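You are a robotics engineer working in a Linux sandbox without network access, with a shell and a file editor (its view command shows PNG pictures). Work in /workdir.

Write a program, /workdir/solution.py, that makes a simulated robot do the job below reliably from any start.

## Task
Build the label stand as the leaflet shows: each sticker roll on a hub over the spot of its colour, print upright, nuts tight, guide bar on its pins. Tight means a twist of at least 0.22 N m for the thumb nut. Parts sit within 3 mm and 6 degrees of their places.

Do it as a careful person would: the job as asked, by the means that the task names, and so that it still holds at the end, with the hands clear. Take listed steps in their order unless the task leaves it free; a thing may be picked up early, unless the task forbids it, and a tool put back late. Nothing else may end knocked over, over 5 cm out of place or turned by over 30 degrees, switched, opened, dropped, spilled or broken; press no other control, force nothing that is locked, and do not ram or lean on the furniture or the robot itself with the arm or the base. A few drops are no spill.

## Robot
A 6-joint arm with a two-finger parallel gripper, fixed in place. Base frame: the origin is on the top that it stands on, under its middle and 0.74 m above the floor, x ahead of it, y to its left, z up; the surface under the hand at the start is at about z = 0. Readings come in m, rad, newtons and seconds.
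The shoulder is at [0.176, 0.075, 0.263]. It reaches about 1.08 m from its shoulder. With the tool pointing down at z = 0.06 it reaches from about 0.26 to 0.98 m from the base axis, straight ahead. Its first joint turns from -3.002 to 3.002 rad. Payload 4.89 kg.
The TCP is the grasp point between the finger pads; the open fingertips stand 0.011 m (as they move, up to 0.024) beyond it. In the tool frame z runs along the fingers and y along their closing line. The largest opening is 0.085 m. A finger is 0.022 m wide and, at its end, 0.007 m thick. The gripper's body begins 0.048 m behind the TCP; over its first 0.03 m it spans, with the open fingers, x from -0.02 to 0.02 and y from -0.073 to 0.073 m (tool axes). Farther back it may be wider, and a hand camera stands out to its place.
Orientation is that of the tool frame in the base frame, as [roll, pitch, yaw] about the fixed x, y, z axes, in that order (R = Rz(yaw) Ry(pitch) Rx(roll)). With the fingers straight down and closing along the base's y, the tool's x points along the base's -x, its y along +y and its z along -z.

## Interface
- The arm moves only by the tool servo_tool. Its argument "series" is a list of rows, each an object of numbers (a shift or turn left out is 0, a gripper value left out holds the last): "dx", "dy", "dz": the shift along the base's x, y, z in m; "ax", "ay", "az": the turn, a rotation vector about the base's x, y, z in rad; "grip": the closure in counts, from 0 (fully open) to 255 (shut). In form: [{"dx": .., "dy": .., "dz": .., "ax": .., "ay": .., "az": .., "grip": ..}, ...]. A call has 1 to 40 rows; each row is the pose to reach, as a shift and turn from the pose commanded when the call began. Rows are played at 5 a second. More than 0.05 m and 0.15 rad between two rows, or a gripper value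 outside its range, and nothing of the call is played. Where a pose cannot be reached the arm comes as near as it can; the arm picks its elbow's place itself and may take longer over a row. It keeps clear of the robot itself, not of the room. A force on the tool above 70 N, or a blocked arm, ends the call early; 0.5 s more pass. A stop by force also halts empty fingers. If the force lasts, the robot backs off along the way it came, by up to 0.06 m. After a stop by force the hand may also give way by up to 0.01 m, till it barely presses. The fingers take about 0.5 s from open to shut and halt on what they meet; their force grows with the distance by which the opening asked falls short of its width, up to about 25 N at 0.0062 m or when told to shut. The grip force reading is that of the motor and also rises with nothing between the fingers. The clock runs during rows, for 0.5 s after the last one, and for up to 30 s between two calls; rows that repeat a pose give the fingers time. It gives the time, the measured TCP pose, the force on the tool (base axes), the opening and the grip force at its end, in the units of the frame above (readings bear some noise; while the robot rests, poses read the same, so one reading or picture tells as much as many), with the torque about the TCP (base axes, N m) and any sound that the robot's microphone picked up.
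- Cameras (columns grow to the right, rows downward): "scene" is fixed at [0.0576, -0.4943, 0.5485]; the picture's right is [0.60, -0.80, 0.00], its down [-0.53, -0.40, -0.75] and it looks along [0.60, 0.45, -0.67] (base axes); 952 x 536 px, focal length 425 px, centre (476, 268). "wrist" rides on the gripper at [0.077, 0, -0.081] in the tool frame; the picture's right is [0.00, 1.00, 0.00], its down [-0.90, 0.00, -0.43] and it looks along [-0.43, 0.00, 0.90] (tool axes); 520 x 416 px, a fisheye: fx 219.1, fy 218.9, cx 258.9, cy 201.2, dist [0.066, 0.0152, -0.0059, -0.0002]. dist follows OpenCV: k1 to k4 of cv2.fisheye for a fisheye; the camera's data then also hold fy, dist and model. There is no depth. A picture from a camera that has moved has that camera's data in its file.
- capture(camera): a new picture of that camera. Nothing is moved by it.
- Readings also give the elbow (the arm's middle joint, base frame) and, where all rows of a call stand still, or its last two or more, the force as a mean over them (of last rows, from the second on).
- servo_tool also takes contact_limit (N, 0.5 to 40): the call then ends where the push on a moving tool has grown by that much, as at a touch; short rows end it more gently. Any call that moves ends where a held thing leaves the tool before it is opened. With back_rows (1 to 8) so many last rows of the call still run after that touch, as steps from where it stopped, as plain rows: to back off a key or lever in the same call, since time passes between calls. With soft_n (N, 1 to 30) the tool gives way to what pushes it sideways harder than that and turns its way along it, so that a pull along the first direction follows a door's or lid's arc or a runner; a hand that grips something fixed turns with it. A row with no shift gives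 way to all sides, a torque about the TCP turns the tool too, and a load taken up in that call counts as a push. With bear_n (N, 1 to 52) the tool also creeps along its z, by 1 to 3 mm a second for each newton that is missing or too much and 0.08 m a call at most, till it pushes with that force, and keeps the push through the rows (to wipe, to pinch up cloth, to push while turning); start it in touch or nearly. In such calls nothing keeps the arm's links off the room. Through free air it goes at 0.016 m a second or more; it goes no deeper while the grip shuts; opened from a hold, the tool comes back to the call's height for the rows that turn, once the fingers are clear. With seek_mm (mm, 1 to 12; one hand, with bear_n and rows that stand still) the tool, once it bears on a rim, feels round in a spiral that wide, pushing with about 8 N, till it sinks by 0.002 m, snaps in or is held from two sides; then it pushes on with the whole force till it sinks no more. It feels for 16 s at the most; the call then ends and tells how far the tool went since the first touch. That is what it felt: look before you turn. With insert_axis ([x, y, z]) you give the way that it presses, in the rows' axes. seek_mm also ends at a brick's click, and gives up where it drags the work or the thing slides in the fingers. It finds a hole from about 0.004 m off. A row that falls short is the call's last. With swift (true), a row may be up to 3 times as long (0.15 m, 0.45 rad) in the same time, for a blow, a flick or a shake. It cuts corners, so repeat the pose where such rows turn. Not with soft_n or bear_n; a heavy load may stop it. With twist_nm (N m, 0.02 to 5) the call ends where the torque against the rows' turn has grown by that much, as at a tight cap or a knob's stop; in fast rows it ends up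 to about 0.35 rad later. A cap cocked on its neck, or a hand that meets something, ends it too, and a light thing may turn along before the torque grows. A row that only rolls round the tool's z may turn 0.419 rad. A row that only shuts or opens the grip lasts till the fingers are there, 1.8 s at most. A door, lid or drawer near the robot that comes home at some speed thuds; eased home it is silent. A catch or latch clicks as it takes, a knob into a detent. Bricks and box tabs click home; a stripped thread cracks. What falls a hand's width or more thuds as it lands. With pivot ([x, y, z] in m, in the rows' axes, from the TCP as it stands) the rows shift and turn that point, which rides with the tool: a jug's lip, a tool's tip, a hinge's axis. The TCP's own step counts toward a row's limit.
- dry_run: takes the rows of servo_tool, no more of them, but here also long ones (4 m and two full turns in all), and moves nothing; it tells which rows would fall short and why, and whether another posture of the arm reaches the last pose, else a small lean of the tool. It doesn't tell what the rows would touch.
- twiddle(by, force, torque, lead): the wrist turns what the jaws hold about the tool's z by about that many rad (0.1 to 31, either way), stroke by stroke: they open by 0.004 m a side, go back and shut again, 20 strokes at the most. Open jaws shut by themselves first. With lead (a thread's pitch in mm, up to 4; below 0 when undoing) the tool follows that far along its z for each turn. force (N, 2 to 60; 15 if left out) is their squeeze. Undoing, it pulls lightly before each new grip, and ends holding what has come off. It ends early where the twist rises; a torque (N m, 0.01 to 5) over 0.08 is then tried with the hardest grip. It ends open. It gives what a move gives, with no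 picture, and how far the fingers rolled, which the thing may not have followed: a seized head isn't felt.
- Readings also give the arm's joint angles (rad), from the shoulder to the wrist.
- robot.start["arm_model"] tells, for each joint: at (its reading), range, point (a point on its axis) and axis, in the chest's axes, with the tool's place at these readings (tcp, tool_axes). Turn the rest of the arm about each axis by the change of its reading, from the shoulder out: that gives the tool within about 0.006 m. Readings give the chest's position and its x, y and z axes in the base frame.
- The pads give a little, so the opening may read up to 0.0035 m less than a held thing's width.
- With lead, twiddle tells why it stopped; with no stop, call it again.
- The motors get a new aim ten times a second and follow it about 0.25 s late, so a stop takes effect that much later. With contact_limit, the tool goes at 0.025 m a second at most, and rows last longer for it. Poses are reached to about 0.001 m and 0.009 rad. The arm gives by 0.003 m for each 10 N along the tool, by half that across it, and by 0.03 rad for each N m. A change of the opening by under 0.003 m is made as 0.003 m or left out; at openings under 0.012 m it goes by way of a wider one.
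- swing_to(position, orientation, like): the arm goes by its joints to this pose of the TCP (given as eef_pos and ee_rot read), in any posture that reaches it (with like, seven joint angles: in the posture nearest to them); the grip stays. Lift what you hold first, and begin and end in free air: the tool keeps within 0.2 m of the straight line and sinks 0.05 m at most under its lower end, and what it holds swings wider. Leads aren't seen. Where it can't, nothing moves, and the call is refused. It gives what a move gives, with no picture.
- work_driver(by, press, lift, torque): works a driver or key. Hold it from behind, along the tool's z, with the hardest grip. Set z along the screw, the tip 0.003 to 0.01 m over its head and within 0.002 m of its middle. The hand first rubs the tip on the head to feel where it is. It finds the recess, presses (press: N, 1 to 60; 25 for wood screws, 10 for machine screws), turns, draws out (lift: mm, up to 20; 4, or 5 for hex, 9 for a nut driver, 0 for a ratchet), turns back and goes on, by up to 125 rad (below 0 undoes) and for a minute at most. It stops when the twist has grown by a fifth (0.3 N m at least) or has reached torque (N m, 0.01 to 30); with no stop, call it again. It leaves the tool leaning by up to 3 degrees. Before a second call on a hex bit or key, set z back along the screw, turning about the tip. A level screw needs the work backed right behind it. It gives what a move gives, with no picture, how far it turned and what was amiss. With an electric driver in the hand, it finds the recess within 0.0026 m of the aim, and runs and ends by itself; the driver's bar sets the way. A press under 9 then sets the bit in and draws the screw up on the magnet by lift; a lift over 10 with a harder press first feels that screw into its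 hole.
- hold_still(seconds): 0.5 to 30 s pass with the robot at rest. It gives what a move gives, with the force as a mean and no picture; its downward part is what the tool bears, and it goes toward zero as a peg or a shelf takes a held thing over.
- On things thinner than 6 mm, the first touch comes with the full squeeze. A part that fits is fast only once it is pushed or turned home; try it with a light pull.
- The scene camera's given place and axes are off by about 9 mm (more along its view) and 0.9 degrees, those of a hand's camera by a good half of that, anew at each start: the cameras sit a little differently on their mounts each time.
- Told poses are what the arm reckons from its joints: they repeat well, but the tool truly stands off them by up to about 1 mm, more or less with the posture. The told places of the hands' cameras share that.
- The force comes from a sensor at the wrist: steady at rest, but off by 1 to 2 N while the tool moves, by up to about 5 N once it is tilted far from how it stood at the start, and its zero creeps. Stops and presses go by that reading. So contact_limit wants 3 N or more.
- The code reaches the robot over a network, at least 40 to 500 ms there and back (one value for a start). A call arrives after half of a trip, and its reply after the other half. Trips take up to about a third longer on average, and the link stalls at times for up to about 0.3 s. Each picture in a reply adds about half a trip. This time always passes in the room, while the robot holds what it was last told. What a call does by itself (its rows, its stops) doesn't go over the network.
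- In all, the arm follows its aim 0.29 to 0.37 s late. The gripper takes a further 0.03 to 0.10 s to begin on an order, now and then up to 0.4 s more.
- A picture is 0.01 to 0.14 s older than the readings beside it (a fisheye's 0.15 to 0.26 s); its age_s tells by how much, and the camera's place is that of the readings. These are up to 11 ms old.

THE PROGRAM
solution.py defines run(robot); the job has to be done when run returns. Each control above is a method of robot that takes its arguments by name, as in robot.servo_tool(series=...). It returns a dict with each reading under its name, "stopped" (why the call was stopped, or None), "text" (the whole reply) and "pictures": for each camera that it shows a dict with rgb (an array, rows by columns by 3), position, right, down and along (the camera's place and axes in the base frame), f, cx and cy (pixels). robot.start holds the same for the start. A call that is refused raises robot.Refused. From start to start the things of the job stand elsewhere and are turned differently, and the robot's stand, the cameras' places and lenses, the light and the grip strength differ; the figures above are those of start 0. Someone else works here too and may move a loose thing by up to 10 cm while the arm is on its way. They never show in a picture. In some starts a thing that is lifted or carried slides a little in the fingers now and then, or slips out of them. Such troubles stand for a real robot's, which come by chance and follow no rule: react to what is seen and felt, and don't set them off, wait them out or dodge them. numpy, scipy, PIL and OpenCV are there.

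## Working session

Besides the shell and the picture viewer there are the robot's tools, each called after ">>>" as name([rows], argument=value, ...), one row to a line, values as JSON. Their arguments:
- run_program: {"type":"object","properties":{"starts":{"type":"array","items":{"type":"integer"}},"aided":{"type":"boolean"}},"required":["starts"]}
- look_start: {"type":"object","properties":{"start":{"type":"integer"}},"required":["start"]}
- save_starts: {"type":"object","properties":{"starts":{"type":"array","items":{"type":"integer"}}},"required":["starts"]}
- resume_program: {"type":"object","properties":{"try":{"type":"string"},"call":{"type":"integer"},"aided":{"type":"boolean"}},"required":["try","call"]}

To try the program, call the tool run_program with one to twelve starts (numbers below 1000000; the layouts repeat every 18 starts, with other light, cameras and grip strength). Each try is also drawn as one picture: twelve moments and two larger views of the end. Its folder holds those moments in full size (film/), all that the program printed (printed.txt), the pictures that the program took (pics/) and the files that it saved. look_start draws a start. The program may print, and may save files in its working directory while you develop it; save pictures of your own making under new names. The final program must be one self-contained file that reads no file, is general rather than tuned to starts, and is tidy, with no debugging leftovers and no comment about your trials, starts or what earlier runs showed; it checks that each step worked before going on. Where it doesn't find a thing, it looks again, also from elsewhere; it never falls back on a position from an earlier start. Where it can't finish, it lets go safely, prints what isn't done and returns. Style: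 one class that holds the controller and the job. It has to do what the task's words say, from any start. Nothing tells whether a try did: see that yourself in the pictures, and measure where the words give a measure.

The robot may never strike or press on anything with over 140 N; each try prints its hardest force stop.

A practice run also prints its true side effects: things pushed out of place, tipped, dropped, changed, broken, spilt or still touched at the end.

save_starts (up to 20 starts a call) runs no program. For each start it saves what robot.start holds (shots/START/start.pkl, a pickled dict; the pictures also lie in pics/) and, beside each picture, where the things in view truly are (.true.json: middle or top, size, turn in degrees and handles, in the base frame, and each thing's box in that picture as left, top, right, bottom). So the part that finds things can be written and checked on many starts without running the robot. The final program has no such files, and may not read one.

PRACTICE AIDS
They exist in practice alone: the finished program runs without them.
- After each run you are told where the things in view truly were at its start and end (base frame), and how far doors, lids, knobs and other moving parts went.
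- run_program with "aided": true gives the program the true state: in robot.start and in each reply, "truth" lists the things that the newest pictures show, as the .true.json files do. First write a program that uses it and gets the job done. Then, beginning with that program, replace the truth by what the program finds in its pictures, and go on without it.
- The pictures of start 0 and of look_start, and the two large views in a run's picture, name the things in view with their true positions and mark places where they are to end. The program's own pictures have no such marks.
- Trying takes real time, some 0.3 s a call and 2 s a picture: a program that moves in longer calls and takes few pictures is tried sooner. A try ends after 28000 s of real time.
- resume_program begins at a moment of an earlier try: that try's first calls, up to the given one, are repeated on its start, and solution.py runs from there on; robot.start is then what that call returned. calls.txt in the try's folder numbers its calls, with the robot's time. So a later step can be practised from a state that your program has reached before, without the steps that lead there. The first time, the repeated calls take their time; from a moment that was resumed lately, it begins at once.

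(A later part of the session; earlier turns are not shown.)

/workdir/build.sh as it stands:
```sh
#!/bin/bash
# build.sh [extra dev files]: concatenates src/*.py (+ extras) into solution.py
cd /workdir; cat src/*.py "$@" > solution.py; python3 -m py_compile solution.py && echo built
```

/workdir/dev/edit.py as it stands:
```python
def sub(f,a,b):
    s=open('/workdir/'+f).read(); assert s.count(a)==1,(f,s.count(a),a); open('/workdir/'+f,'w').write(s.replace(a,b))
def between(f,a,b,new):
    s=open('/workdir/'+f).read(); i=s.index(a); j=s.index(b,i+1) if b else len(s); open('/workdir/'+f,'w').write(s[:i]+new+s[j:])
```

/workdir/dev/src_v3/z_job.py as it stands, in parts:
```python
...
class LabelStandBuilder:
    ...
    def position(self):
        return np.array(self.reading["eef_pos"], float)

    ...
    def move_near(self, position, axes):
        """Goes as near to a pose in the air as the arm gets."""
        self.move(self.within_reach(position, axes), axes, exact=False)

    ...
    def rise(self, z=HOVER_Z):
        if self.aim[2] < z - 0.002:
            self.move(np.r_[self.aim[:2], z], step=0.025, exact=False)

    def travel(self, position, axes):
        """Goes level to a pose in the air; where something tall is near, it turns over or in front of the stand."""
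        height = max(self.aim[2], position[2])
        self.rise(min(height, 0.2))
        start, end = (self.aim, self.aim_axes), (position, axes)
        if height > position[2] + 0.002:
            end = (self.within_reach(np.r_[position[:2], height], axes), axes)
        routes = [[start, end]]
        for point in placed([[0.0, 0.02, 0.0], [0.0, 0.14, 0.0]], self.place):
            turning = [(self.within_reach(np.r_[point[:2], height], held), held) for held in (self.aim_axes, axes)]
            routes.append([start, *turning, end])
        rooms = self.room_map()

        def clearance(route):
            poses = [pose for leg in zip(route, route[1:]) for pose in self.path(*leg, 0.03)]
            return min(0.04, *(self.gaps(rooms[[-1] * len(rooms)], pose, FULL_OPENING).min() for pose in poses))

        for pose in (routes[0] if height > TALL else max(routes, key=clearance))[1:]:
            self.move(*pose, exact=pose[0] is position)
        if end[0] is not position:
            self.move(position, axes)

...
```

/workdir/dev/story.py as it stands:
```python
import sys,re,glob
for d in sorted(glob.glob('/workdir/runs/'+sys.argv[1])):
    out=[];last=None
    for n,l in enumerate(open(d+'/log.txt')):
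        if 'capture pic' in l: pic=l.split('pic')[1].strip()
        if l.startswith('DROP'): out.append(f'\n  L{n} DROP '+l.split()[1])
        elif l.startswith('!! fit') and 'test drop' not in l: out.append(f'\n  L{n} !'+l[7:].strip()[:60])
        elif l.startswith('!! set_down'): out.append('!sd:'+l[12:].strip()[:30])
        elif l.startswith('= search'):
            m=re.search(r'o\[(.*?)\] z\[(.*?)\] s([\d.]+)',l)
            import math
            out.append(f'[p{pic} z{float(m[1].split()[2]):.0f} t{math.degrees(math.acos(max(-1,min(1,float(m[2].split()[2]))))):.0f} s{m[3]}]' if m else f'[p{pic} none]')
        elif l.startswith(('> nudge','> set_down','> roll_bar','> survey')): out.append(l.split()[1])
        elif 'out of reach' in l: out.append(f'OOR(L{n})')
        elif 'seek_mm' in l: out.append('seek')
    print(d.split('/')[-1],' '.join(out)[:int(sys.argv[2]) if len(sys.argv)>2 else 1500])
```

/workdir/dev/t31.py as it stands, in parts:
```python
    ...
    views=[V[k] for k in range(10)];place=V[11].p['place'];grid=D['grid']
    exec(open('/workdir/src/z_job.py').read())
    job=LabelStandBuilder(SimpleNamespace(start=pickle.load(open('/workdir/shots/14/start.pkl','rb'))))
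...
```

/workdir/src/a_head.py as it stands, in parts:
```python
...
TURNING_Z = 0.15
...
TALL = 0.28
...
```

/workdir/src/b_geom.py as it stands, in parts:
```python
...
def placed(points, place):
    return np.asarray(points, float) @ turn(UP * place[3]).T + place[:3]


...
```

```bash
cd /workdir && python3 dev/story.py '030_*' 700; grep -n "slipped" runs/030_start278/log.txt; awk 'NR>=205 && NR<=300' runs/030_start278/log.txt | cut -c1-190
```

```text
030_start221 
030_start225 
  L164 !the roll slipped out of the fingers [p37 z-1 t4 s0.74] 
  L205 !the roll slipped out of the fingers [p45 z-1 t0 s0.77] 
  L281 !the roll slipped out of the fingers [p59 z-1 t0 s0.84] seek
030_start254 survey survey
030_start263 
  L55 !the hub slipped out of the fingers [p17 z13 t0 s0.78] survey
030_start266 seek 
  L166 !the roll slipped out of the fingers [p37 z-1 t0 s0.76]
030_start277 
  L445 !the guide bar slipped out of the fingers [p83 z-0 t0 s0.95]
030_start278 
  L87 !the hub slipped out of the fingers [p23 z-0 t0 s0.77] 
  L203 !the roll slipped out of the fingers OOR(L217) OOR(L219) [p44 z-2 t4 s0.86] OOR(L225) OOR(L226) 
  L229 !the arm fell short of a pose OOR(L242) OOR(L244) [p48 z-4 t0 s0.81] OOR(L250) OOR(L251) 
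  L254 !the arm fell short of a pose OOR(L267) OOR(L269) [p52 z9 t21 s0.81] OOR(L275) OOR(L276) 
  L279 !the arm fell short of a pose OOR(L292) OOR(L294) [p56 z-1 t4 s0.82] OOR(L300) OOR(L301) 
  L304 !the arm fell short of a pose OOR(L317) OOR(L319) [p60 z-3 t0 s0.81] OOR(L325) OOR(L326) 
  L329 !the arm fell short of a pose
030_start90 survey
88:!! fit the hub slipped out of the fingers
204:!! fit the roll slipped out of the fingers
  #150 t250.5 servo  [ 60.1 322.9 136.3] [45.2 -0.3  0.2] F [-0.1, 0.0, -0.4] op 0.0851  
> fit roll 0
  #152 t253.3 servo  [144.7 579.6 136.2] [45.2 -0.2  0.2] F [-0.2, -0.1, -0.1] op 0.0851  
  #153 t254.7 servo  [144.8 579.4 136.3] [45.2 -0.3  0.2] F [-0.1, 0.0, 0.3] op 0.0851  
  #154 t256.9 servo  [285.2 494.4 134.7] [45.2 -0.2 -0.2] F [0.2, 0.2, 0.1] op 0.0851  
  #155 t258.1 servo  [285.  494.6 134.7] [45.2 -0.2 -0.2] F [-0.1, 0.3, 0.0] op 0.0851  
  #156 capture pic41
= follow_stand True [284.73 579.34  -0.08] 89.98
= height_on_stand None 
  #157 t259.5 servo  [285.  494.6 134.7] [45.2 -0.2 -0.2] F [0.1, 0.4, 0.0] op 0.0851  
> retrieve roll green
> look_from_three_sides [0.0601 0.3229 0.1363]
  #158 t261.8 servo  [284.6 494.3 310. ] [45.2  0.1 -0.1] F [0.4, 0.2, -0.8] op 0.0851  
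  #159 t263.8 servo  [179.1 360.6 309.6] [66.3  0.1 -0.2] F [0.5, 0.7, 0.5] op 0.0851  {'out of reach, approached as far as the arm can': "row 6 (row 6: the arm would meet the robot's body; 
  #160 capture pic42
  #161 t265.1 servo  [171.5 362.2 309.6] [67.1  0.1 -0.2] F [0.5, 0.4, -0.2] op 0.0851  {'out of reach, approached as far as the arm can': "row 1 (row 1: the arm would meet the robot's body;
  #162 capture pic43
  #163 t267.0 servo  [200.6 429.9 310.4] [89.9  0.1  0.2] F [0.1, -0.1, 0.0] op 0.0851  
  #164 capture pic44
= search [roll green o[ 69.4 318.6  -2.3] z[0.058 0.059 0.997] s0.86, [, , ]]  TRUE [('roll', [0.072, 0.321, 0.02], 0), (' nut', [0.162, 0.38, 0.009], 0)]
> hover_over roll green o[ 69.4 318.6  -2.3] z[0.058 0.059 0.997] s0.86
  #166 t277.9 servo  [134.3 374.  310. ] [71.1 -0.1  0.1] F [0.4, 0.6, -0.2] op 0.0851  {'out of reach, approached as far as the arm can': "row 4 (row 4: the arm would meet the robot's body;
  #167 t278.9 servo  [134.5 373.9 309.3] [71.1 -0.1  0.1] F [0.1, 0.8, 0.4] op 0.0851  {'out of reach, approached as far as the arm can': "row 1 (row 1: the arm would meet the robot's body; 
!! hover_over the arm fell short of a pose
!! retrieve the arm fell short of a pose
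!! fit the arm fell short of a pose
  #168 t280.1 servo  [134.5 373.8 309.3] [71.1 -0.1  0.1] F [0.3, 0.6, 0.3] op 0.0851  
> fit roll 0
  #170 t282.5 servo  [284.3 494.5 308.8] [71.1  0.   0.1] F [-0.4, -0.2, 0.0] op 0.0851  
  #171 t284.7 servo  [283.9 494.3 134.9] [71.1 -0.1  0.1] F [0.4, 0.5, 0.5] op 0.0851  
  #172 t285.8 servo  [283.9 494.3 135.1] [71.1 -0.1  0.1] F [0.1, 0.4, 0.6] op 0.0851  
  #173 capture pic45
= follow_stand True [285.02 579.92  -0.08] 89.92
= height_on_stand None 
  #174 t287.3 servo  [283.9 494.3 135.1] [71.1 -0.1  0.1] F [0.2, 0.2, 0.5] op 0.0851  
> retrieve roll green
> look_from_three_sides [0.0705 0.3198 0.0176]
  #175 t289.5 servo  [284.  494.5 309.8] [71.1 -0.1  0.1] F [0.4, 0.3, -0.8] op 0.0851  
  #176 t291.5 servo  [181.  357.7 309.8] [78.9 -0.2  0. ] F [1.0, 0.8, -0.1] op 0.0851  {'out of reach, approached as far as the arm can': "row 6 (row 6: the arm would meet the robot's body;
  #177 capture pic46
  #178 t292.6 servo  [181.2 357.9 309.8] [78.9 -0.1  0. ] F [0.7, 0.8, -0.3] op 0.0851  {'out of reach, approached as far as the arm can': "row 1 (row 1: the arm would meet the robot's body;
  #179 capture pic47
  #180 t294.4 servo  [214.9 421.9 310. ] [88.1  0.1 -0. ] F [0.1, 0.5, 0.1] op 0.0851  
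  #181 capture pic48
= search [roll green o[ 70.9 321.   -3.7] z[0. 0. 1.] s0.81, [, , ]]  TRUE [('roll', [0.072, 0.321, 0.02], 0), (' nut', [0.162, 0.38, 0.009], 0)]
> hover_over roll green o[ 70.9 321.   -3.7] z[0. 0. 1.] s0.81
  #183 t305.6 servo  [143.3 370.9 310. ] [69.7  0.2  0.1] F [0.4, 0.5, 0.0] op 0.0851  {'out of reach, approached as far as the arm can': "row 4 (row 4: the arm would meet the robot's body; 
  #184 t306.6 servo  [143.4 371.  310. ] [69.8  0.3  0.1] F [0.2, 0.8, -0.3] op 0.0851  {'out of reach, approached as far as the arm can': "row 1 (row 1: the arm would meet the robot's body;
!! hover_over the arm fell short of a pose
!! retrieve the arm fell short of a pose
!! fit the arm fell short of a pose
  #185 t307.8 servo  [143.4 371.  310. ] [69.8  0.3  0.1] F [0.4, 0.5, 0.0] op 0.0851  
> fit roll 0
  #187 t310.2 servo  [284.6 495.  310. ] [69.8  0.  -0.1] F [-0.1, 0.0, -0.1] op 0.0851  
  #188 t312.4 servo  [284.8 495.3 134.3] [69.8  0.  -0.1] F [0.4, 0.3, 0.1] op 0.0851  
  #189 t313.6 servo  [284.9 495.3 134.5] [69.8  0.  -0.1] F [0.1, 0.6, 0.6] op 0.0851  
  #190 capture pic49
= follow_stand True [284.99 579.73  -0.08] 89.97
= height_on_stand None 
  #191 t315.0 servo  [284.9 495.3 134.5] [69.8  0.  -0.1] F [0.0, 0.3, 0.0] op 0.0851  
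> retrieve roll green
> look_from_three_sides [0.0709 0.321  0.0163]
  #192 t317.3 servo  [284.6 495.1 309.4] [69.8  0.  -0.1] F [0.4, 0.5, -0.4] op 0.0851  
  #193 t319.1 servo  [181.5 358.5 310.1] [78.4 -0.4  0.2] F [0.2, 0.5, -0.2] op 0.0851  {'out of reach, approached as far as the arm can': "row 5 (row 5: the arm would meet the robot's body;
  #194 capture pic50
  #195 t320.2 servo  [181.6 358.7 309.9] [78.4 -0.2  0.2] F [0.6, 0.4, -0.5] op 0.0851  {'out of reach, approached as far as the arm can': "row 1 (row 1: the arm would meet the robot's body;
  #196 capture pic51
  #197 t321.9 servo  [215.6 423.4 309.7] [88.2  0.3 -0.2] F [-0.3, 0.0, -0.3] op 0.0851  
  #198 capture pic52
= search [roll green o[ 60.3 321.7   9. ] z[ 0.353 -0.048  0.934] s0.81, [, , ]]  TRUE [('roll', [0.072, 0.321, 0.02], 0), (' nut', [0.162, 0.38, 0.009], 0)]
> hover_over roll green o[ 60.3 321.7   9. ] z[ 0.353 -0.048  0.934] s0.81
  #200 t333.4 servo  [142.2 371.5 309.4] [47.8  0.  -0.4] F [0.7, 0.7, -0.2] op 0.0851  {'out of reach, approached as far as the arm can': "row 7 (row 7: the arm would meet the robot's body;
  #201 t334.3 servo  [139.8 369.9 303.6] [46.3  0.  -0.4] F [0.4, 0.7, 0.5] op 0.0851  {'out of reach, approached as far as the arm can': "row 1 (row 1: the arm would meet the robot's body; 
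!! hover_over the arm fell short of a pose
!! retrieve the arm fell short of a pose
!! fit the arm fell short of a pose
  #202 t335.5 servo  [139.8 369.8 303.6] [46.3  0.  -0.4] F [0.2, 0.4, 0.4] op 0.0851  
> fit roll 0
  #204 t337.9 servo  [285.1 494.8 303.7] [46.3  0.1  0.1] F [0.1, 0.0, 0.0] op 0.0851  
  #205 t340.1 servo  [284.6 494.7 134.7] [46.3  0.1  0.1] F [0.0, 0.6, 0.6] op 0.0851  
  #206 t341.2 servo  [284.7 494.7 134.9] [46.3  0.   0.1] F [0.3, 0.8, 0.6] op 0.0851  
  #207 capture pic53
= follow_stand True [284.55 579.39  -0.08] 90.02
= height_on_stand None 
  #208 t342.7 servo  [284.7 494.7 134.9] [46.3  0.1  0.1] F [0.1, 0.5, 0.1] op 0.0851  
> retrieve roll green
> look_from_three_sides [0.0674 0.3207 0.0277]
  #209 t344.9 servo  [284.7 494.5 310.2] [46.3  0.1  0.1] F [0.4, 0.2, -0.8] op 0.0851  
  #210 t346.9 servo  [180.4 358.  309.4] [66.6  0.1  0.3] F [0.3, 0.7, -0.1] op 0.0851  {'out of reach, approached as far as the arm can': "row 6 (row 6: the arm would meet the robot's body;
  #211 capture pic54
  #212 t348.0 servo  [179.  358.5 309.5] [66.5  0.2  0.3] F [0.4, 0.9, -0.3] op 0.0851  {'out of reach, approached as far as the arm can': "row 1 (row 1: the arm would meet the robot's body;
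  #213 capture pic55
  #214 t350.0 servo  [210.6 424.7 309.9] [88.6  0.1 -0.1] F [0.2, -0.4, -0.3] op 0.0851  
  #215 capture pic56
= search [roll green o[ 72.2 317.8  -0.8] z[-0.014  0.077  0.997] s0.82, [, , ]]  TRUE [('roll', [0.072, 0.321, 0.02], 0), (' nut', [0.162, 0.38, 0.009], 0)]
> hover_over roll green o[ 72.2 317.8  -0.8] z[-0.014  0.077  0.997] s0.82
```

View /workdir/runs/030_start278/film.png

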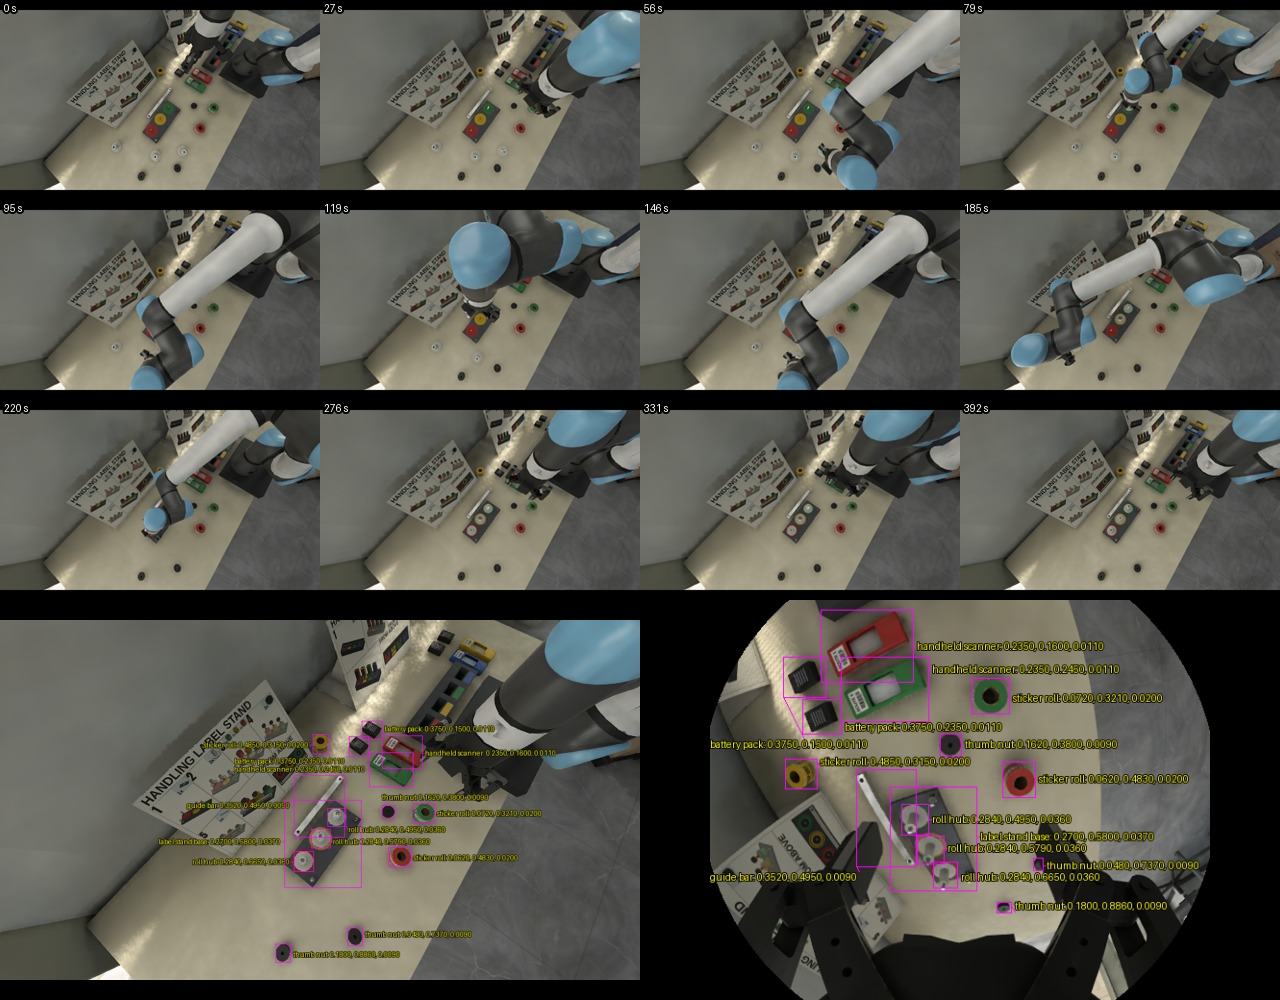

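```bash
cd /workdir && python3 - <<'E'
exec(open('dev/edit.py').read())
sub('src/z_job.py','''        height = max(self.aim[2], position[2])
        self.rise(min(height, 0.2))
''','''        turning_points = placed([[0.0, 0.02, 0.0], [0.0, 0.14, 0.0]], self.place)
        if self.aim[2] > TALL:
            for z in (self.aim[2], TURNING_Z):
                self.move_near(np.r_[turning_points[0, :2], z], self.aim_axes)
        height = max(self.aim[2], position[2])
        self.rise(min(height, 0.2))
''')
sub('src/z_job.py','''        for point in placed([[0.0, 0.02, 0.0], [0.0, 0.14, 0.0]], self.place):
''','''        for point in turning_points:
''')
sub('src/z_job.py','''(routes[0] if height > TALL else max(routes, key=clearance))[1:]''','''max(routes, key=clearance)[1:]''')
sub('src/z_job.py','''"""Goes level to a pose in the air; where something tall is near, it turns over or in front of the stand."""''','''"""Goes level to a pose in the air. It comes down over the stand, and turns there if tall things are near."""''')
E
sed -n '/def travel/,/def set_fingers/p' src/z_job.py; grep -n "survey" -B12 -A3 runs/030_start90/log.txt | cut -c1-170 | head -60; grep -c "" runs/030_start254/log.txt; grep -n "survey\|take_stock\|^    \|> fetch\|> grip" runs/030_start254/log.txt | cut -c1-120 | head -70
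```

```text
    def travel(self, position, axes):
        """Goes level to a pose in the air. It comes down over the stand, and turns there if tall things are near."""
        turning_points = placed([[0.0, 0.02, 0.0], [0.0, 0.14, 0.0]], self.place)
        if self.aim[2] > TALL:
            for z in (self.aim[2], TURNING_Z):
                self.move_near(np.r_[turning_points[0, :2], z], self.aim_axes)
        height = max(self.aim[2], position[2])
        self.rise(min(height, 0.2))
        start, end = (self.aim, self.aim_axes), (position, axes)
        if height > position[2] + 0.002:
            end = (self.within_reach(np.r_[position[:2], height], axes), axes)
        routes = [[start, end]]
        for point in turning_points:
            turning = [(self.within_reach(np.r_[point[:2], height], held), held) for held in (self.aim_axes, axes)]
            routes.append([start, *turning, end])
        rooms = self.room_map()

        def clearance(route):
            poses = [pose for leg in zip(route, route[1:]) for pose in self.path(*leg, 0.03)]
            return min(0.04, *(self.gaps(rooms[[-1] * len(rooms)], pose, FULL_OPENING).min() for pose in poses))

        for pose in max(routes, key=clearance)[1:]:
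            self.move(*pose, exact=pose[0] is position)
        if end[0] is not position:
            self.move(position, axes)

    def set_fingers(self, opening):
194-> hover_over roll yellow o[ 485.3 -337.2    0. ] z[0. 0. 1.] s1.00
195-  #138 t226.2 servo  [ 729.5 -213.9  135.1] [-37.6   0.3   0.1] F [-0.2, 0.6, -0.4] op 0.0852  
196-  #139 t228.6 servo  [ 729.9 -213.8  135.2] [7.3 0.3 0.2] F [-0.4, 0.4, -0.7] op 0.0852  
197-  #140 t231.2 servo  [ 484.7 -337.9  134.7] [7.3 0.3 0.2] F [0.3, 0.3, -0.7] op 0.0852  
198-  #141 capture pic38
199-> grip roll yellow o[ 484.5 -336.8    0. ] z[0. 0. 1.] s0.79
200-  #142 t232.9 servo  [ 484.9 -337.7  134.6] [7.3 0.3 0.2] F [0.5, 0.5, -1.0] op 0.0684  
201-  #143 t234.3 servo  [ 484.9 -337.7  134.6] [7.3 0.3 0.2] F [0.1, 0.8, -0.8] op 0.0684  
202-  #144 t238.3 servo {'contact_limit': 5.0} [ 484.3 -337.2   72. ] [7.3 0.3 0.2] F [-0.1, 0.6, -0.6] op 0.0684  
203-  #145 capture pic39
204-  #146 t240.4 servo  [ 484.3 -336.9  134.8] [7.3 0.3 0.2] F [0.0, 0.4, -1.0] op 0.0684  
205-  #147 t241.8 servo  [ 484.3 -336.9  134.7] [7.3 0.3 0.2] F [-0.5, 0.1, -0.8] op 0.0852  
206:> survey False
207-  #148 t243.1 servo  [ 484.3 -336.9  134.7] [7.3 0.3 0.2] F [-0.3, 0.3, -1.1] op 0.0852  
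208-  #149 t245.3 servo  [ 484.2 -337.   309.9] [ 7.3  0.2 -0. ] F [-0.5, 0.3, -1.0] op 0.0852  
209-  #150 t247.9 servo  [604.4 -98.7 310.1] [-10.2  -0.1   0.2] F [0.0, 0.4, -0.7] op 0.0852  
544
23:= take_stock None 
24:    nut  o[517.5  -9.6   0.2] z[0. 0. 1.] s0.90
25:    roll green o[ 504.5 -136.7    0.2] z[0. 0. 1.] s0.79
26:    roll red o[ 632.7 -163.3    0.2] z[0. 0. 1.] s0.86
27:    roll yellow o[ 431.9 -290.5    0.2] z[0. 0. 1.] s0.89
28:    nut  o[661.7 -37.8   0.2] z[0. 0. 1.] s0.88
29:    hub  o[ 831.5 -184.7    0.2] z[0. 0. 1.] s0.69
30:    hub  o[ 920.  -421.5    0.2] z[0. 0. 1.] s0.69
31:    nut  o[ 747.8 -177.2    0.2] z[0. 0. 1.] s1.00
32:    guide bar  o[ 734.4 -363.9    0.2] z[0. 0. 1.] s0.60
34:> fetch hub None
42:> grip hub  o[ 920.5 -421.     0.2] z[0. 0. 1.] s0.77
80:> fetch hub None
81:> survey False
93:= take_stock None 
94:    nut  o[516.9  -9.8   0.2] z[0. 0. 1.] s0.91
95:    roll green o[ 504.5 -136.4    0.2] z[0. 0. 1.] s0.75
96:    roll red o[ 632.7 -163.     0.2] z[0. 0. 1.] s0.89
97:    roll yellow o[ 431.8 -290.3    0.2] z[0. 0. 1.] s0.90
98:    nut  o[661.5 -37.4   0.2] z[0. 0. 1.] s0.86
99:    nut  o[ 747.9 -177.1    0.2] z[0. 0. 1.] s1.00
100:    guide bar  o[ 734.3 -364.2    0.2] z[0. 0. 1.] s0.66
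101:> survey True
116:= take_stock None 
117:    hub  o[ 830.4 -185.     0.2] z[0. 0. 1.] s0.75
118:    guide bar  o[ 734.6 -363.4    0.2] z[0. 0. 1.] s0.85
119:    roll green o[ 505.7 -135.7    0.2] z[0. 0. 1.] s0.76
120:    roll yellow o[ 432.4 -288.9    0.2] z[0. 0. 1.] s0.77
121:    roll red o[ 632.9 -162.4    0.2] z[0. 0. 1.] s0.78
122:    nut  o[ 747.2 -176.9    0.2] z[0. 0. 1.] s0.88
123:    nut  o[518.4 -10.    0.2] z[0. 0. 1.] s0.90
124:    nut  o[661.4 -38.3   0.2] z[0. 0. 1.] s1.00
130:> grip hub  o[ 830.5 -185.6    0.2] z[0. 0. 1.] s0.65
166:> fetch hub None
170:> grip hub  o[ 961.6 -183.6    0.2] z[0. 0. 1.] s0.76
206:> fetch roll green
212:> grip roll green o[ 504.5 -136.1    0.2] z[0. 0. 1.] s0.75
246:> fetch roll yellow
250:> grip roll yellow o[ 431.7 -290.6    0.2] z[0. 0. 1.] s0.88
284:> fetch roll red
288:> grip roll red o[ 633.4 -163.7    0.2] z[0. 0. 1.] s0.81
324:> fetch nut None
330:> grip nut  o[517.7 -10.2   0.2] z[0. 0. 1.] s0.88
380:> fetch nut None
386:> grip nut  o[661.5 -38.1   0.2] z[0. 0. 1.] s0.86
440:> fetch nut None
444:> grip nut  o[ 747.7 -178.     0.2] z[0. 0. 1.] s0.95
494:> fetch guide bar None
500:> grip guide bar  o[ 734.4 -363.1    0.2] z[0. 0. 1.] s0.97
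```

```bash
cd /workdir && ./build.sh dev/trace.py && du -sh runs
```

```text
built
9.4G	runs
```

>>> run_program(starts=[278,240,209,227,236,244,251,255,280,293,217,222], aided=true)

```text
start 278: the program ran to its end; ended at 1064 s after 380 calls; force stops 0; side effects: none; picture: runs/031_start278/film.png
truly, at the start (base frame, m): roll hub middle [0.181, 0.761, 0.023], turned 93.0 degrees; sticker roll middle [0.062, 0.483, 0.02], turned 40.0 degrees; roll hub middle [0.07, 0.646, 0.023], turned 64.0 degrees; sticker roll middle [0.485, 0.315, 0.02], turned 4.0 degrees; roll hub middle [0.393, 0.861, 0.023], turned 71.0 degrees; sticker roll middle [0.06, 0.324, 0.02], turned 174.0 degrees; guide bar middle [0.352, 0.495, 0.009], turned -90.0 degrees; thumb nut middle [0.18, 0.886, 0.009], turned -158.0 degrees; thumb nut middle [0.048, 0.737, 0.009], turned -56.0 degrees; thumb nut middle [0.162, 0.38, 0.009], turned 7.0 degrees; handheld scanner middle [0.235, 0.245, 0.011], turned -89.0 degrees; battery pack middle [0.375, 0.235, 0.011], turned -94.0 degrees; handheld scanner middle [0.235, 0.16, 0.011], turned -88.0 degrees; label stand base middle [0.27, 0.58, 0.037], turned -90.0 degrees; battery pack middle [0.375, 0.15, 0.011], turned -91.0 degrees; leaflet middle [0.564, 0.58, 0.133], turned -90.0 degrees
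truly, at the end (base frame, m): roll hub middle [0.282, 0.579, 0.036], turned 93.0 degrees; sticker roll middle [0.283, 0.663, 0.037], turned -6.0 degrees; roll hub middle [0.282, 0.494, 0.036], turned 64.0 degrees; sticker roll middle [0.282, 0.579, 0.037], turned 8.0 degrees; roll hub middle [0.283, 0.663, 0.036], turned 71.0 degrees; sticker roll middle [0.282, 0.495, 0.037], turned -157.0 degrees; guide bar middle [0.228, 0.579, 0.036], turned -90.0 degrees; thumb nut middle [0.283, 0.664, 0.068], turned 176.0 degrees; thumb nut middle [0.282, 0.579, 0.068], turned -74.0 degrees; thumb nut middle [0.281, 0.494, 0.068], turned -8.0 degrees; label stand base middle [0.268, 0.579, 0.037], turned -91.0 degrees; leaflet middle [0.564, 0.58, 0.133], turned -90.0 degrees
Step for the roll: the roll slipped out of the fingers.
The label stand is built.

start 240: the program ran to its end; ended at 1010 s after 351 calls; force stops 0; side effects: none; picture: runs/031_start240/film.png
truly, at the start (base frame, m): roll hub middle [0.715, -0.209, 0.023], turned 122.0 degrees; sticker roll middle [0.481, -0.011, 0.02], turned 170.0 degrees; roll hub middle [0.723, -0.328, 0.023], turned 92.0 degrees; sticker roll middle [0.292, -0.287, 0.02], turned 48.0 degrees; roll hub middle [0.842, -0.28, 0.023], turned -87.0 degrees; sticker roll middle [0.353, -0.09, 0.02], turned 74.0 degrees; guide bar middle [0.55, -0.381, 0.009], turned 173.0 degrees; thumb nut middle [0.821, -0.094, 0.009], turned 32.0 degrees; thumb nut middle [0.336, -0.38, 0.009], turned -27.0 degrees; thumb nut middle [0.447, -0.153, 0.009], turned 29.0 degrees; battery pack middle [0.185, -0.375, 0.011], turned 176.0 degrees; battery pack middle [0.1, -0.375, 0.011], turned 179.0 degrees; leaflet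 middle [0.532, -0.536, 0.133], turned 175.0 degrees; leaflet middle [-0.15, -0.564, 0.133], turned -180.0 degrees; handheld scanner middle [0.195, -0.235, 0.011], turned -179.0 degrees
truly, at the end (base frame, m): roll hub middle [0.445, -0.281, 0.036], turned 122.0 degrees; sticker roll middle [0.614, -0.282, 0.037], turned 125.0 degrees; roll hub middle [0.529, -0.282, 0.036], turned 92.0 degrees; sticker roll middle [0.528, -0.281, 0.037], turned 48.0 degrees; sticker roll middle [0.445, -0.281, 0.037], turned -2.0 degrees; guide bar middle [0.53, -0.227, 0.036], turned 179.0 degrees; thumb nut middle [0.614, -0.283, 0.068], turned 16.0 degrees; thumb nut middle [0.529, -0.282, 0.068], turned -49.0 degrees; thumb nut middle [0.444, -0.281, 0.068], turned 2.0 degrees; label stand base middle [0.529, -0.268, 0.037], turned 179.0 degrees; leaflet middle [0.532, -0.536, 0.133], turned 175.0 degrees
The label stand is built.

start 209: the program ran to its end; ended at 1853 s after 721 calls; force stops 1, the hardest at 88 N; side effects: none; picture: runs/031_start209/film.png
truly, at the start (base frame, m): roll hub middle [0.492, -0.692, 0.023], turned -105.0 degrees; sticker roll middle [0.468, -0.472, 0.02], turned -102.0 degrees; roll hub middle [0.357, -0.887, 0.023], turned 133.0 degrees; sticker roll middle [0.08, -0.565, 0.02], turned -172.0 degrees; roll hub middle [0.535, -0.601, 0.023], turned 29.0 degrees; sticker roll middle [0.17, -0.453, 0.02], turned -50.0 degrees; guide bar middle [0.228, -0.745, 0.009], turned -36.0 degrees; thumb nut middle [0.435, -0.869, 0.009], turned 138.0 degrees; thumb nut middle [0.271, -0.363, 0.009], turned 7.0 degrees; thumb nut middle [0.182, -0.346, 0.009], turned 156.0 degrees; battery pack middle [-0.028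, -0.431, 0.011], turned 131.0 degrees; leaflet middle [0.068, -0.8, 0.133], turned 134.0 degrees; battery pack middle [-0.088, -0.371, 0.011], turned 134.0 degrees; handheld scanner middle [0.078, -0.339, 0.011], turned 136.0 degrees; handheld scanner middle [0.018, -0.279, 0.011], turned 137.0 degrees
truly, at the end (base frame, m): roll hub middle [0.28, -0.607, 0.036], turned -105.0 degrees; sticker roll middle [0.339, -0.668, 0.037], turned -148.0 degrees; roll hub middle [0.339, -0.668, 0.036], turned 148.0 degrees; sticker roll middle [0.28, -0.608, 0.037], turned 157.0 degrees; roll hub middle [0.221, -0.547, 0.036], turned 27.0 degrees; sticker roll middle [0.221, -0.547, 0.037], turned -22.0 degrees; guide bar middle [0.319, -0.57, 0.036], turned -46.0 degrees; thumb nut middle [0.34, -0.669, 0.068], turned 122.0 degrees; thumb nut middle [0.28, -0.608, 0.068], turned -12.0 degrees; thumb nut middle [0.221, -0.547, 0.068], turned 150.0 degrees; label stand base middle [0.29, -0.598, 0.037], turned 134.0 degrees; leaflet middle [0.068, -0.8, 0.133], turned 134.0 degrees
Step for the guide bar: the arm fell short of a pose.
Step for the guide bar: the guide bar doesn't sit in its place.
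The label stand is built.

start 227: the program ran to its end; ended at 998 s after 367 calls; force stops 0; side effects: none; picture: runs/031_start227/film.png
truly, at the start (base frame, m): roll hub middle [0.492, -0.692, 0.023], turned -105.0 degrees; sticker roll middle [0.468, -0.472, 0.02], turned -102.0 degrees; roll hub middle [0.357, -0.887, 0.023], turned 133.0 degrees; sticker roll middle [0.08, -0.565, 0.02], turned -172.0 degrees; roll hub middle [0.535, -0.601, 0.023], turned 29.0 degrees; sticker roll middle [0.17, -0.453, 0.02], turned -50.0 degrees; guide bar middle [0.228, -0.745, 0.009], turned -36.0 degrees; thumb nut middle [0.435, -0.869, 0.009], turned 138.0 degrees; thumb nut middle [0.271, -0.363, 0.009], turned 7.0 degrees; thumb nut middle [0.182, -0.346, 0.009], turned 156.0 degrees; battery pack middle [-0.028, -0.431, 0.011], turned 131.0 degrees; handheld scanner middle [0.078, -0.339, 0.011], turned 136.0 degrees; leaflet middle [0.068, -0.8, 0.133], turned 134.0 degrees; battery pack middle [-0.088, -0.371, 0.011], turned 134.0 degrees; handheld scanner middle [0.018, -0.279, 0.011], turned 137.0 degrees; label stand base middle [0.29, -0.601, 0.037], turned 135.0 degrees
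truly, at the end (base frame, m): roll hub middle [0.281, -0.609, 0.036], turned -105.0 degrees; sticker roll middle [0.339, -0.669, 0.037], turned -117.0 degrees; roll hub middle [0.34, -0.669, 0.036], turned 149.0 degrees; sticker roll middle [0.28, -0.609, 0.037], turned 172.0 degrees; roll hub middle [0.221, -0.549, 0.036], turned 27.0 degrees; sticker roll middle [0.22, -0.549, 0.037], turned -36.0 degrees; guide bar middle [0.319, -0.571, 0.036], turned 135.0 degrees; thumb nut middle [0.34, -0.67, 0.068], turned 122.0 degrees; thumb nut middle [0.221, -0.549, 0.068], turned -13.0 degrees; thumb nut middle [0.281, -0.609, 0.068], turned 140.0 degrees; label stand base middle [0.291, -0.599, 0.037], turned 135.0 degrees; leaflet middle [0.068, -0.8, 0.133], turned 134.0 degrees
The label stand is built.

start 236: the program ran to its end; ended at 1868 s after 789 calls; force stops 0; side effects: none; picture: runs/031_start236/film.png
truly, at the start (base frame, m): roll hub middle [0.961, -0.183, 0.023], turned -17.0 degrees; sticker roll middle [0.633, -0.163, 0.02], turned 178.0 degrees; roll hub middle [0.92, -0.42, 0.023], turned -21.0 degrees; sticker roll middle [0.432, -0.29, 0.02], turned 88.0 degrees; roll hub middle [0.83, -0.185, 0.023], turned 157.0 degrees; sticker roll middle [0.505, -0.136, 0.02], turned -7.0 degrees; guide bar middle [0.734, -0.363, 0.009], turned -2.0 degrees; thumb nut middle [0.518, -0.01, 0.009], turned 58.0 degrees; thumb nut middle [0.662, -0.038, 0.009], turned -32.0 degrees; thumb nut middle [0.748, -0.177, 0.009], turned -105.0 degrees; label stand base middle [0.63, -0.27, 0.037], turned -180.0 degrees; handheld scanner middle [0.295, -0.235, 0.011], turned -179.0 degrees
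truly, at the end (base frame, m): roll hub middle [0.629, -0.283, 0.036], turned -18.0 degrees; sticker roll middle [0.714, -0.283, 0.037], turned 148.0 degrees; roll hub middle [0.713, -0.283, 0.036], turned -22.0 degrees; sticker roll middle [0.629, -0.283, 0.037], turned 57.0 degrees; roll hub middle [0.544, -0.282, 0.036], turned 157.0 degrees; sticker roll middle [0.543, -0.281, 0.037], turned -78.0 degrees; guide bar middle [0.63, -0.229, 0.036], turned 0.0 degrees; thumb nut middle [0.544, -0.282, 0.068], turned 61.0 degrees; thumb nut middle [0.629, -0.283, 0.068], turned -67.0 degrees; thumb nut middle [0.714, -0.283, 0.068], turned -118.0 degrees; label stand base middle [0.629, -0.269, 0.037], turned 180.0 degrees; leaflet middle [0.602, -0.537, 0.133], turned 171.0 degrees
Step for the hub: the stand was not found.
Step for the nut: the nut slipped out of the fingers.
Step for the nut: the nut slipped out of the fingers.
The label stand is built.

start 244: the program ran to its end; ended at 1180 s after 443 calls; force stops 0; side effects: none; picture: runs/031_start244/film.png
truly, at the start (base frame, m): roll hub middle [0.606, 0.008, 0.023], turned 153.0 degrees; sticker roll middle [0.389, -0.163, 0.02], turned 5.0 degrees; roll hub middle [0.816, -0.09, 0.023], turned 77.0 degrees; sticker roll middle [0.322, -0.371, 0.02], turned 85.0 degrees; roll hub middle [0.764, -0.272, 0.023], turned -142.0 degrees; sticker roll middle [0.338, -0.063, 0.02], turned -150.0 degrees; guide bar middle [0.834, -0.289, 0.009], turned 91.0 degrees; thumb nut middle [0.65, -0.119, 0.009], turned 159.0 degrees; thumb nut middle [0.464, -0.097, 0.009], turned -139.0 degrees; thumb nut middle [0.597, -0.338, 0.009], turned 74.0 degrees; battery pack middle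 [0.235, -0.325, 0.011], turned 176.0 degrees; battery pack middle [0.15, -0.325, 0.011], turned 179.0 degrees; leaflet middle [0.58, -0.514, 0.133], turned -180.0 degrees; handheld scanner middle [0.245, -0.185, 0.011], turned -179.0 degrees; handheld scanner middle [0.16, -0.185, 0.011], turned -178.0 degrees; label stand base middle [0.58, -0.22, 0.037], turned -180.0 degrees
truly, at the end (base frame, m): roll hub middle [0.493, -0.227, 0.036], turned 165.0 degrees; sticker roll middle [0.663, -0.232, 0.037], turned 108.0 degrees; roll hub middle [0.663, -0.233, 0.036], turned 75.0 degrees; sticker roll middle [0.578, -0.231, 0.037], turned 11.0 degrees; roll hub middle [0.578, -0.231, 0.036], turned -144.0 degrees; sticker roll middle [0.494, -0.228, 0.037], turned 178.0 degrees; guide bar middle [0.58, -0.176, 0.036], turned -2.0 degrees; thumb nut middle [0.578, -0.23, 0.068], turned 146.0 degrees; thumb nut middle [0.493, -0.228, 0.068], turned -156.0 degrees; thumb nut middle [0.663, -0.232, 0.068], turned 60.0 degrees; label stand base middle [0.578, -0.216, 0.037], turned 179.0 degrees; leaflet middle [0.58, -0.514, 0.133], turned -180.0 degrees
Step for the hub: the hub slipped out of the fingers.
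Step for the hub: the hub slipped out of the fingers.
The label stand is built.

start 251: the program ran to its end; ended at 1066 s after 350 calls; force stops 0; side effects: none; picture: runs/031_start251/film.png
truly, at the start (base frame, m): roll hub middle [0.851, -0.172, 0.023], turned 74.0 degrees; sticker roll middle [0.377, -0.27, 0.02], turned 164.0 degrees; roll hub middle [0.743, 0.019, 0.023], turned -70.0 degrees; sticker roll middle [0.417, -0.166, 0.02], turned 28.0 degrees; roll hub middle [0.884, -0.299, 0.023], turned -50.0 degrees; sticker roll middle [0.549, -0.088, 0.02], turned 9.0 degrees; guide bar middle [0.561, -0.372, 0.009], turned 179.0 degrees; thumb nut middle [0.736, -0.323, 0.009], turned -50.0 degrees; thumb nut middle [0.698, -0.092, 0.009], turned 79.0 degrees; thumb nut middle [0.558, 0.019, 0.009], turned -180.0 degrees; battery pack middle [0.2, -0.325, 0.011], turned 179.0 degrees; battery pack middle [0.285, -0.325, 0.011], turned 176.0 degrees; handheld scanner middle [0.21, -0.185, 0.011], turned -178.0 degrees; handheld scanner middle [0.295, -0.185, 0.011], turned -179.0 degrees; leaflet middle [-0.05, -0.514, 0.133], turned -180.0 degrees; scanner dock middle [-0.05, -0.18, 0.025], turned -180.0 degrees
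truly, at the end (base frame, m): roll hub middle [0.629, -0.233, 0.036], turned 74.0 degrees; sticker roll middle [0.714, -0.233, 0.037], turned 164.0 degrees; roll hub middle [0.544, -0.232, 0.036], turned -72.0 degrees; sticker roll middle [0.628, -0.232, 0.037], turned 27.0 degrees; roll hub middle [0.713, -0.233, 0.036], turned -48.0 degrees; sticker roll middle [0.545, -0.231, 0.037], turned -37.0 degrees; guide bar middle [0.629, -0.179, 0.036], turned 180.0 degrees; thumb nut middle [0.713, -0.233, 0.068], turned -68.0 degrees; thumb nut middle [0.628, -0.232, 0.068], turned 63.0 degrees; thumb nut middle [0.543, -0.231, 0.068], turned 173.0 degrees; label stand base middle [0.629, -0.218, 0.037], turned 179.0 degrees; leaflet middle [0.63, -0.514, 0.133], turned -180.0 degrees
The label stand is built.

start 255: the program ran to its end; ended at 1144 s after 370 calls; force stops 0; side effects: none; picture: runs/031_start255/film.png
truly, at the start (base frame, m): roll hub middle [0.76, -0.148, 0.023], turned 37.0 degrees; sticker roll middle [0.586, -0.077, 0.02], turned 15.0 degrees; roll hub middle [0.963, -0.347, 0.023], turned -25.0 degrees; sticker roll middle [0.376, -0.359, 0.02], turned 88.0 degrees; roll hub middle [0.793, -0.03, 0.023], turned -29.0 degrees; sticker roll middle [0.5, -0.12, 0.02], turned 11.0 degrees; guide bar middle [0.675, -0.395, 0.009], turned -18.0 degrees; thumb nut middle [0.888, -0.218, 0.009], turned 24.0 degrees; thumb nut middle [0.709, -0.041, 0.009], turned 91.0 degrees; thumb nut middle [0.403, -0.119, 0.009], turned 111.0 degrees; battery pack middle [0.285, -0.375, 0.011], turned 176.0 degrees; handheld scanner middle [0.295, -0.235, 0.011], turned -179.0 degrees; battery pack middle [0.2, -0.375, 0.011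], turned 179.0 degrees; handheld scanner middle [0.21, -0.235, 0.011], turned -178.0 degrees; leaflet middle [0.583, -0.559, 0.133], turned -180.0 degrees; label stand base middle [0.63, -0.27, 0.037], turned -180.0 degrees
truly, at the end (base frame, m): roll hub middle [0.544, -0.281, 0.036], turned 36.0 degrees; sticker roll middle [0.715, -0.282, 0.037], turned 15.0 degrees; roll hub middle [0.714, -0.283, 0.036], turned -25.0 degrees; sticker roll middle [0.63, -0.282, 0.037], turned 162.0 degrees; roll hub middle [0.629, -0.282, 0.036], turned -29.0 degrees; sticker roll middle [0.545, -0.281, 0.037], turned -4.0 degrees; guide bar middle [0.629, -0.228, 0.036], turned -1.0 degrees; thumb nut middle [0.714, -0.283, 0.068], turned 7.0 degrees; thumb nut middle [0.629, -0.282, 0.068], turned 80.0 degrees; thumb nut middle [0.544, -0.281, 0.068], turned 101.0 degrees; label stand base middle [0.629, -0.268, 0.037], turned 179.0 degrees; leaflet middle [0.583, -0.559, 0.133], turned -180.0 degrees
The label stand is built.

start 280: the program ran to its end; ended at 1095 s after 359 calls; force stops 0; side effects: none; picture: runs/031_start280/film.png
truly, at the start (base frame, m): roll hub middle [0.606, 0.008, 0.023], turned 153.0 degrees; sticker roll middle [0.389, -0.163, 0.02], turned 5.0 degrees; roll hub middle [0.816, -0.09, 0.023], turned 77.0 degrees; sticker roll middle [0.322, -0.371, 0.02], turned 85.0 degrees; roll hub middle [0.764, -0.272, 0.023], turned -142.0 degrees; sticker roll middle [0.338, -0.063, 0.02], turned -150.0 degrees; guide bar middle [0.834, -0.289, 0.009], turned 91.0 degrees; thumb nut middle [0.65, -0.119, 0.009], turned 159.0 degrees; thumb nut middle [0.464, -0.097, 0.009], turned -139.0 degrees; thumb nut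 middle [0.597, -0.338, 0.009], turned 74.0 degrees; leaflet middle [0.58, -0.514, 0.133], turned -180.0 degrees; battery pack middle [0.235, -0.325, 0.011], turned 176.0 degrees; battery pack middle [0.15, -0.325, 0.011], turned 179.0 degrees
truly, at the end (base frame, m): roll hub middle [0.495, -0.231, 0.036], turned 154.0 degrees; sticker roll middle [0.664, -0.232, 0.037], turned 4.0 degrees; roll hub middle [0.663, -0.233, 0.036], turned 76.0 degrees; sticker roll middle [0.579, -0.233, 0.037], turned 26.0 degrees; roll hub middle [0.579, -0.232, 0.036], turned -142.0 degrees; sticker roll middle [0.495, -0.232, 0.037], turned -151.0 degrees; guide bar middle [0.579, -0.178, 0.036], turned 0.0 degrees; thumb nut middle [0.579, -0.232, 0.068], turned 142.0 degrees; thumb nut middle [0.494, -0.231, 0.068], turned -156.0 degrees; thumb nut middle [0.664, -0.233, 0.068], turned 59.0 degrees; label stand base middle [0.579, -0.218, 0.037], turned 180.0 degrees; leaflet middle [0.58, -0.514, 0.133], turned -180.0 degrees
The label stand is built.

start 293: the program ran to its end; ended at 1132 s after 411 calls; force stops 0; side effects: none; picture: runs/031_start293/film.png
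truly, at the start (base frame, m): roll hub middle [0.772, -0.183, 0.023], turned 142.0 degrees; sticker roll middle [0.36, -0.316, 0.02], turned 163.0 degrees; roll hub middle [0.902, -0.25, 0.023], turned 84.0 degrees; sticker roll middle [0.332, -0.408, 0.02], turned -13.0 degrees; roll hub middle [0.804, -0.433, 0.023], turned 57.0 degrees; sticker roll middle [0.397, -0.095, 0.02], turned -133.0 degrees; guide bar middle [0.571, -0.393, 0.009], turned 178.0 degrees; thumb nut middle [0.585, -0.028, 0.009], turned 163.0 degrees; thumb nut middle [0.599, -0.121, 0.009], turned 74.0 degrees; thumb nut middle [0.516, -0.157, 0.009], turned 115.0 degrees; leaflet middle [0.532, -0.559, 0.133], turned -179.0 degrees; label stand base middle [0.58, -0.27, 0.037], turned -180.0 degrees; battery pack middle [0.235, -0.375, 0.011], turned 176.0 degrees; handheld scanner middle [0.245, -0.235, 0.011], turned -179.0 degrees
truly, at the end (base frame, m): roll hub middle [0.494, -0.281, 0.036], turned 142.0 degrees; sticker roll middle [0.664, -0.283, 0.037], turned 127.0 degrees; roll hub middle [0.664, -0.283, 0.036], turned 84.0 degrees; sticker roll middle [0.579, -0.281, 0.037], turned -30.0 degrees; roll hub middle [0.579, -0.281, 0.036], turned 10.0 degrees; sticker roll middle [0.494, -0.281, 0.037], turned -44.0 degrees; guide bar middle [0.58, -0.227, 0.036], turned 179.0 degrees; thumb nut middle [0.579, -0.281, 0.068], turned 137.0 degrees; thumb nut middle [0.664, -0.282, 0.068], turned 58.0 degrees; thumb nut middle [0.494, -0.28, 0.068], turned 102.0 degrees; label stand base middle [0.579, -0.267, 0.037], turned 179.0 degrees; leaflet middle [0.532, -0.559, 0.133], turned -179.0 degrees
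Step for the roll: the roll slipped out of the fingers.
The label stand is built.

start 217: the program ran to its end; ended at 986 s after 348 calls; force stops 0; side effects: none; picture: runs/031_start217/film.png
truly, at the start (base frame, m): roll hub middle [0.975, -0.231, 0.023], turned -9.0 degrees; sticker roll middle [0.381, -0.226, 0.02], turned 162.0 degrees; roll hub middle [0.872, -0.308, 0.023], turned 147.0 degrees; sticker roll middle [0.397, -0.312, 0.02], turned -2.0 degrees; roll hub middle [0.67, -0.087, 0.023], turned -170.0 degrees; sticker roll middle [0.585, -0.059, 0.02], turned 19.0 degrees; guide bar middle [0.63, -0.321, 0.009], turned 1.0 degrees; thumb nut middle [0.869, -0.196, 0.009], turned 73.0 degrees; thumb nut middle [0.832, -0.123, 0.009], turned -17.0 degrees; thumb nut middle [0.501, -0.001, 0.009], turned 105.0 degrees
truly, at the end (base frame, m): roll hub middle [0.713, -0.233, 0.036], turned -10.0 degrees; sticker roll middle [0.713, -0.233, 0.037], turned 176.0 degrees; roll hub middle [0.628, -0.232, 0.036], turned 146.0 degrees; sticker roll middle [0.629, -0.231, 0.037], turned -48.0 degrees; roll hub middle [0.543, -0.231, 0.036], turned -172.0 degrees; sticker roll middle [0.544, -0.231, 0.037], turned -41.0 degrees; guide bar middle [0.629, -0.178, 0.036], turned -1.0 degrees; thumb nut middle [0.713, -0.233, 0.068], turned 59.0 degrees; thumb nut middle [0.628, -0.232, 0.068], turned -31.0 degrees; thumb nut middle [0.543, -0.23, 0.068], turned 91.0 degrees; label stand base middle [0.628, -0.218, 0.037], turned 179.0 degrees; leaflet middle [0.646, -0.498, 0.133], turned 176.0 degrees
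The label stand is built.

start 222: the program ran to its end; ended at 1029 s after 351 calls; force stops 0; side effects: none; picture: runs/031_start222/film.png
truly, at the start (base frame, m): roll hub middle [0.715, -0.209, 0.023], turned 122.0 degrees; sticker roll middle [0.481, -0.011, 0.02], turned 170.0 degrees; roll hub middle [0.723, -0.328, 0.023], turned 92.0 degrees; sticker roll middle [0.292, -0.287, 0.02], turned 48.0 degrees; roll hub middle [0.842, -0.28, 0.023], turned -87.0 degrees; sticker roll middle [0.353, -0.09, 0.02], turned 74.0 degrees; guide bar middle [0.55, -0.381, 0.009], turned 173.0 degrees; thumb nut middle [0.821, -0.094, 0.009], turned 32.0 degrees; thumb nut middle [0.336, -0.38, 0.009], turned -27.0 degrees; thumb nut middle [0.447, -0.153, 0.009], turned 29.0 degrees; battery pack middle [0.185, -0.375, 0.011], turned 176.0 degrees; handheld scanner middle [0.195, -0.235, 0.011], turned -179.0 degrees; battery pack middle [0.1, -0.375, 0.011], turned 179.0 degrees; handheld scanner middle [0.11, -0.235, 0.011], turned -178.0 degrees; leaflet middle [0.532, -0.536, 0.133], turned 175.0 degrees; label stand base middle [0.53, -0.27, 0.037], turned -180.0 degrees
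truly, at the end (base frame, m): roll hub middle [0.444, -0.282, 0.036], turned 123.0 degrees; sticker roll middle [0.614, -0.282, 0.037], turned 95.0 degrees; roll hub middle [0.529, -0.282, 0.036], turned 92.0 degrees; sticker roll middle [0.528, -0.283, 0.037], turned 48.0 degrees; roll hub middle [0.614, -0.282, 0.036], turned -87.0 degrees; sticker roll middle [0.444, -0.282, 0.037], turned 102.0 degrees; guide bar middle [0.529, -0.228, 0.036], turned 180.0 degrees; thumb nut middle [0.614, -0.282, 0.068], turned 14.0 degrees; thumb nut middle [0.529, -0.282, 0.068], turned -48.0 degrees; thumb nut middle [0.444, -0.281, 0.068], turned 8.0 degrees; label stand base middle [0.529, -0.268, 0.037], turned 180.0 degrees; leaflet middle [0.532, -0.536, 0.133], turned 175.0 degrees
The label stand is built.
```

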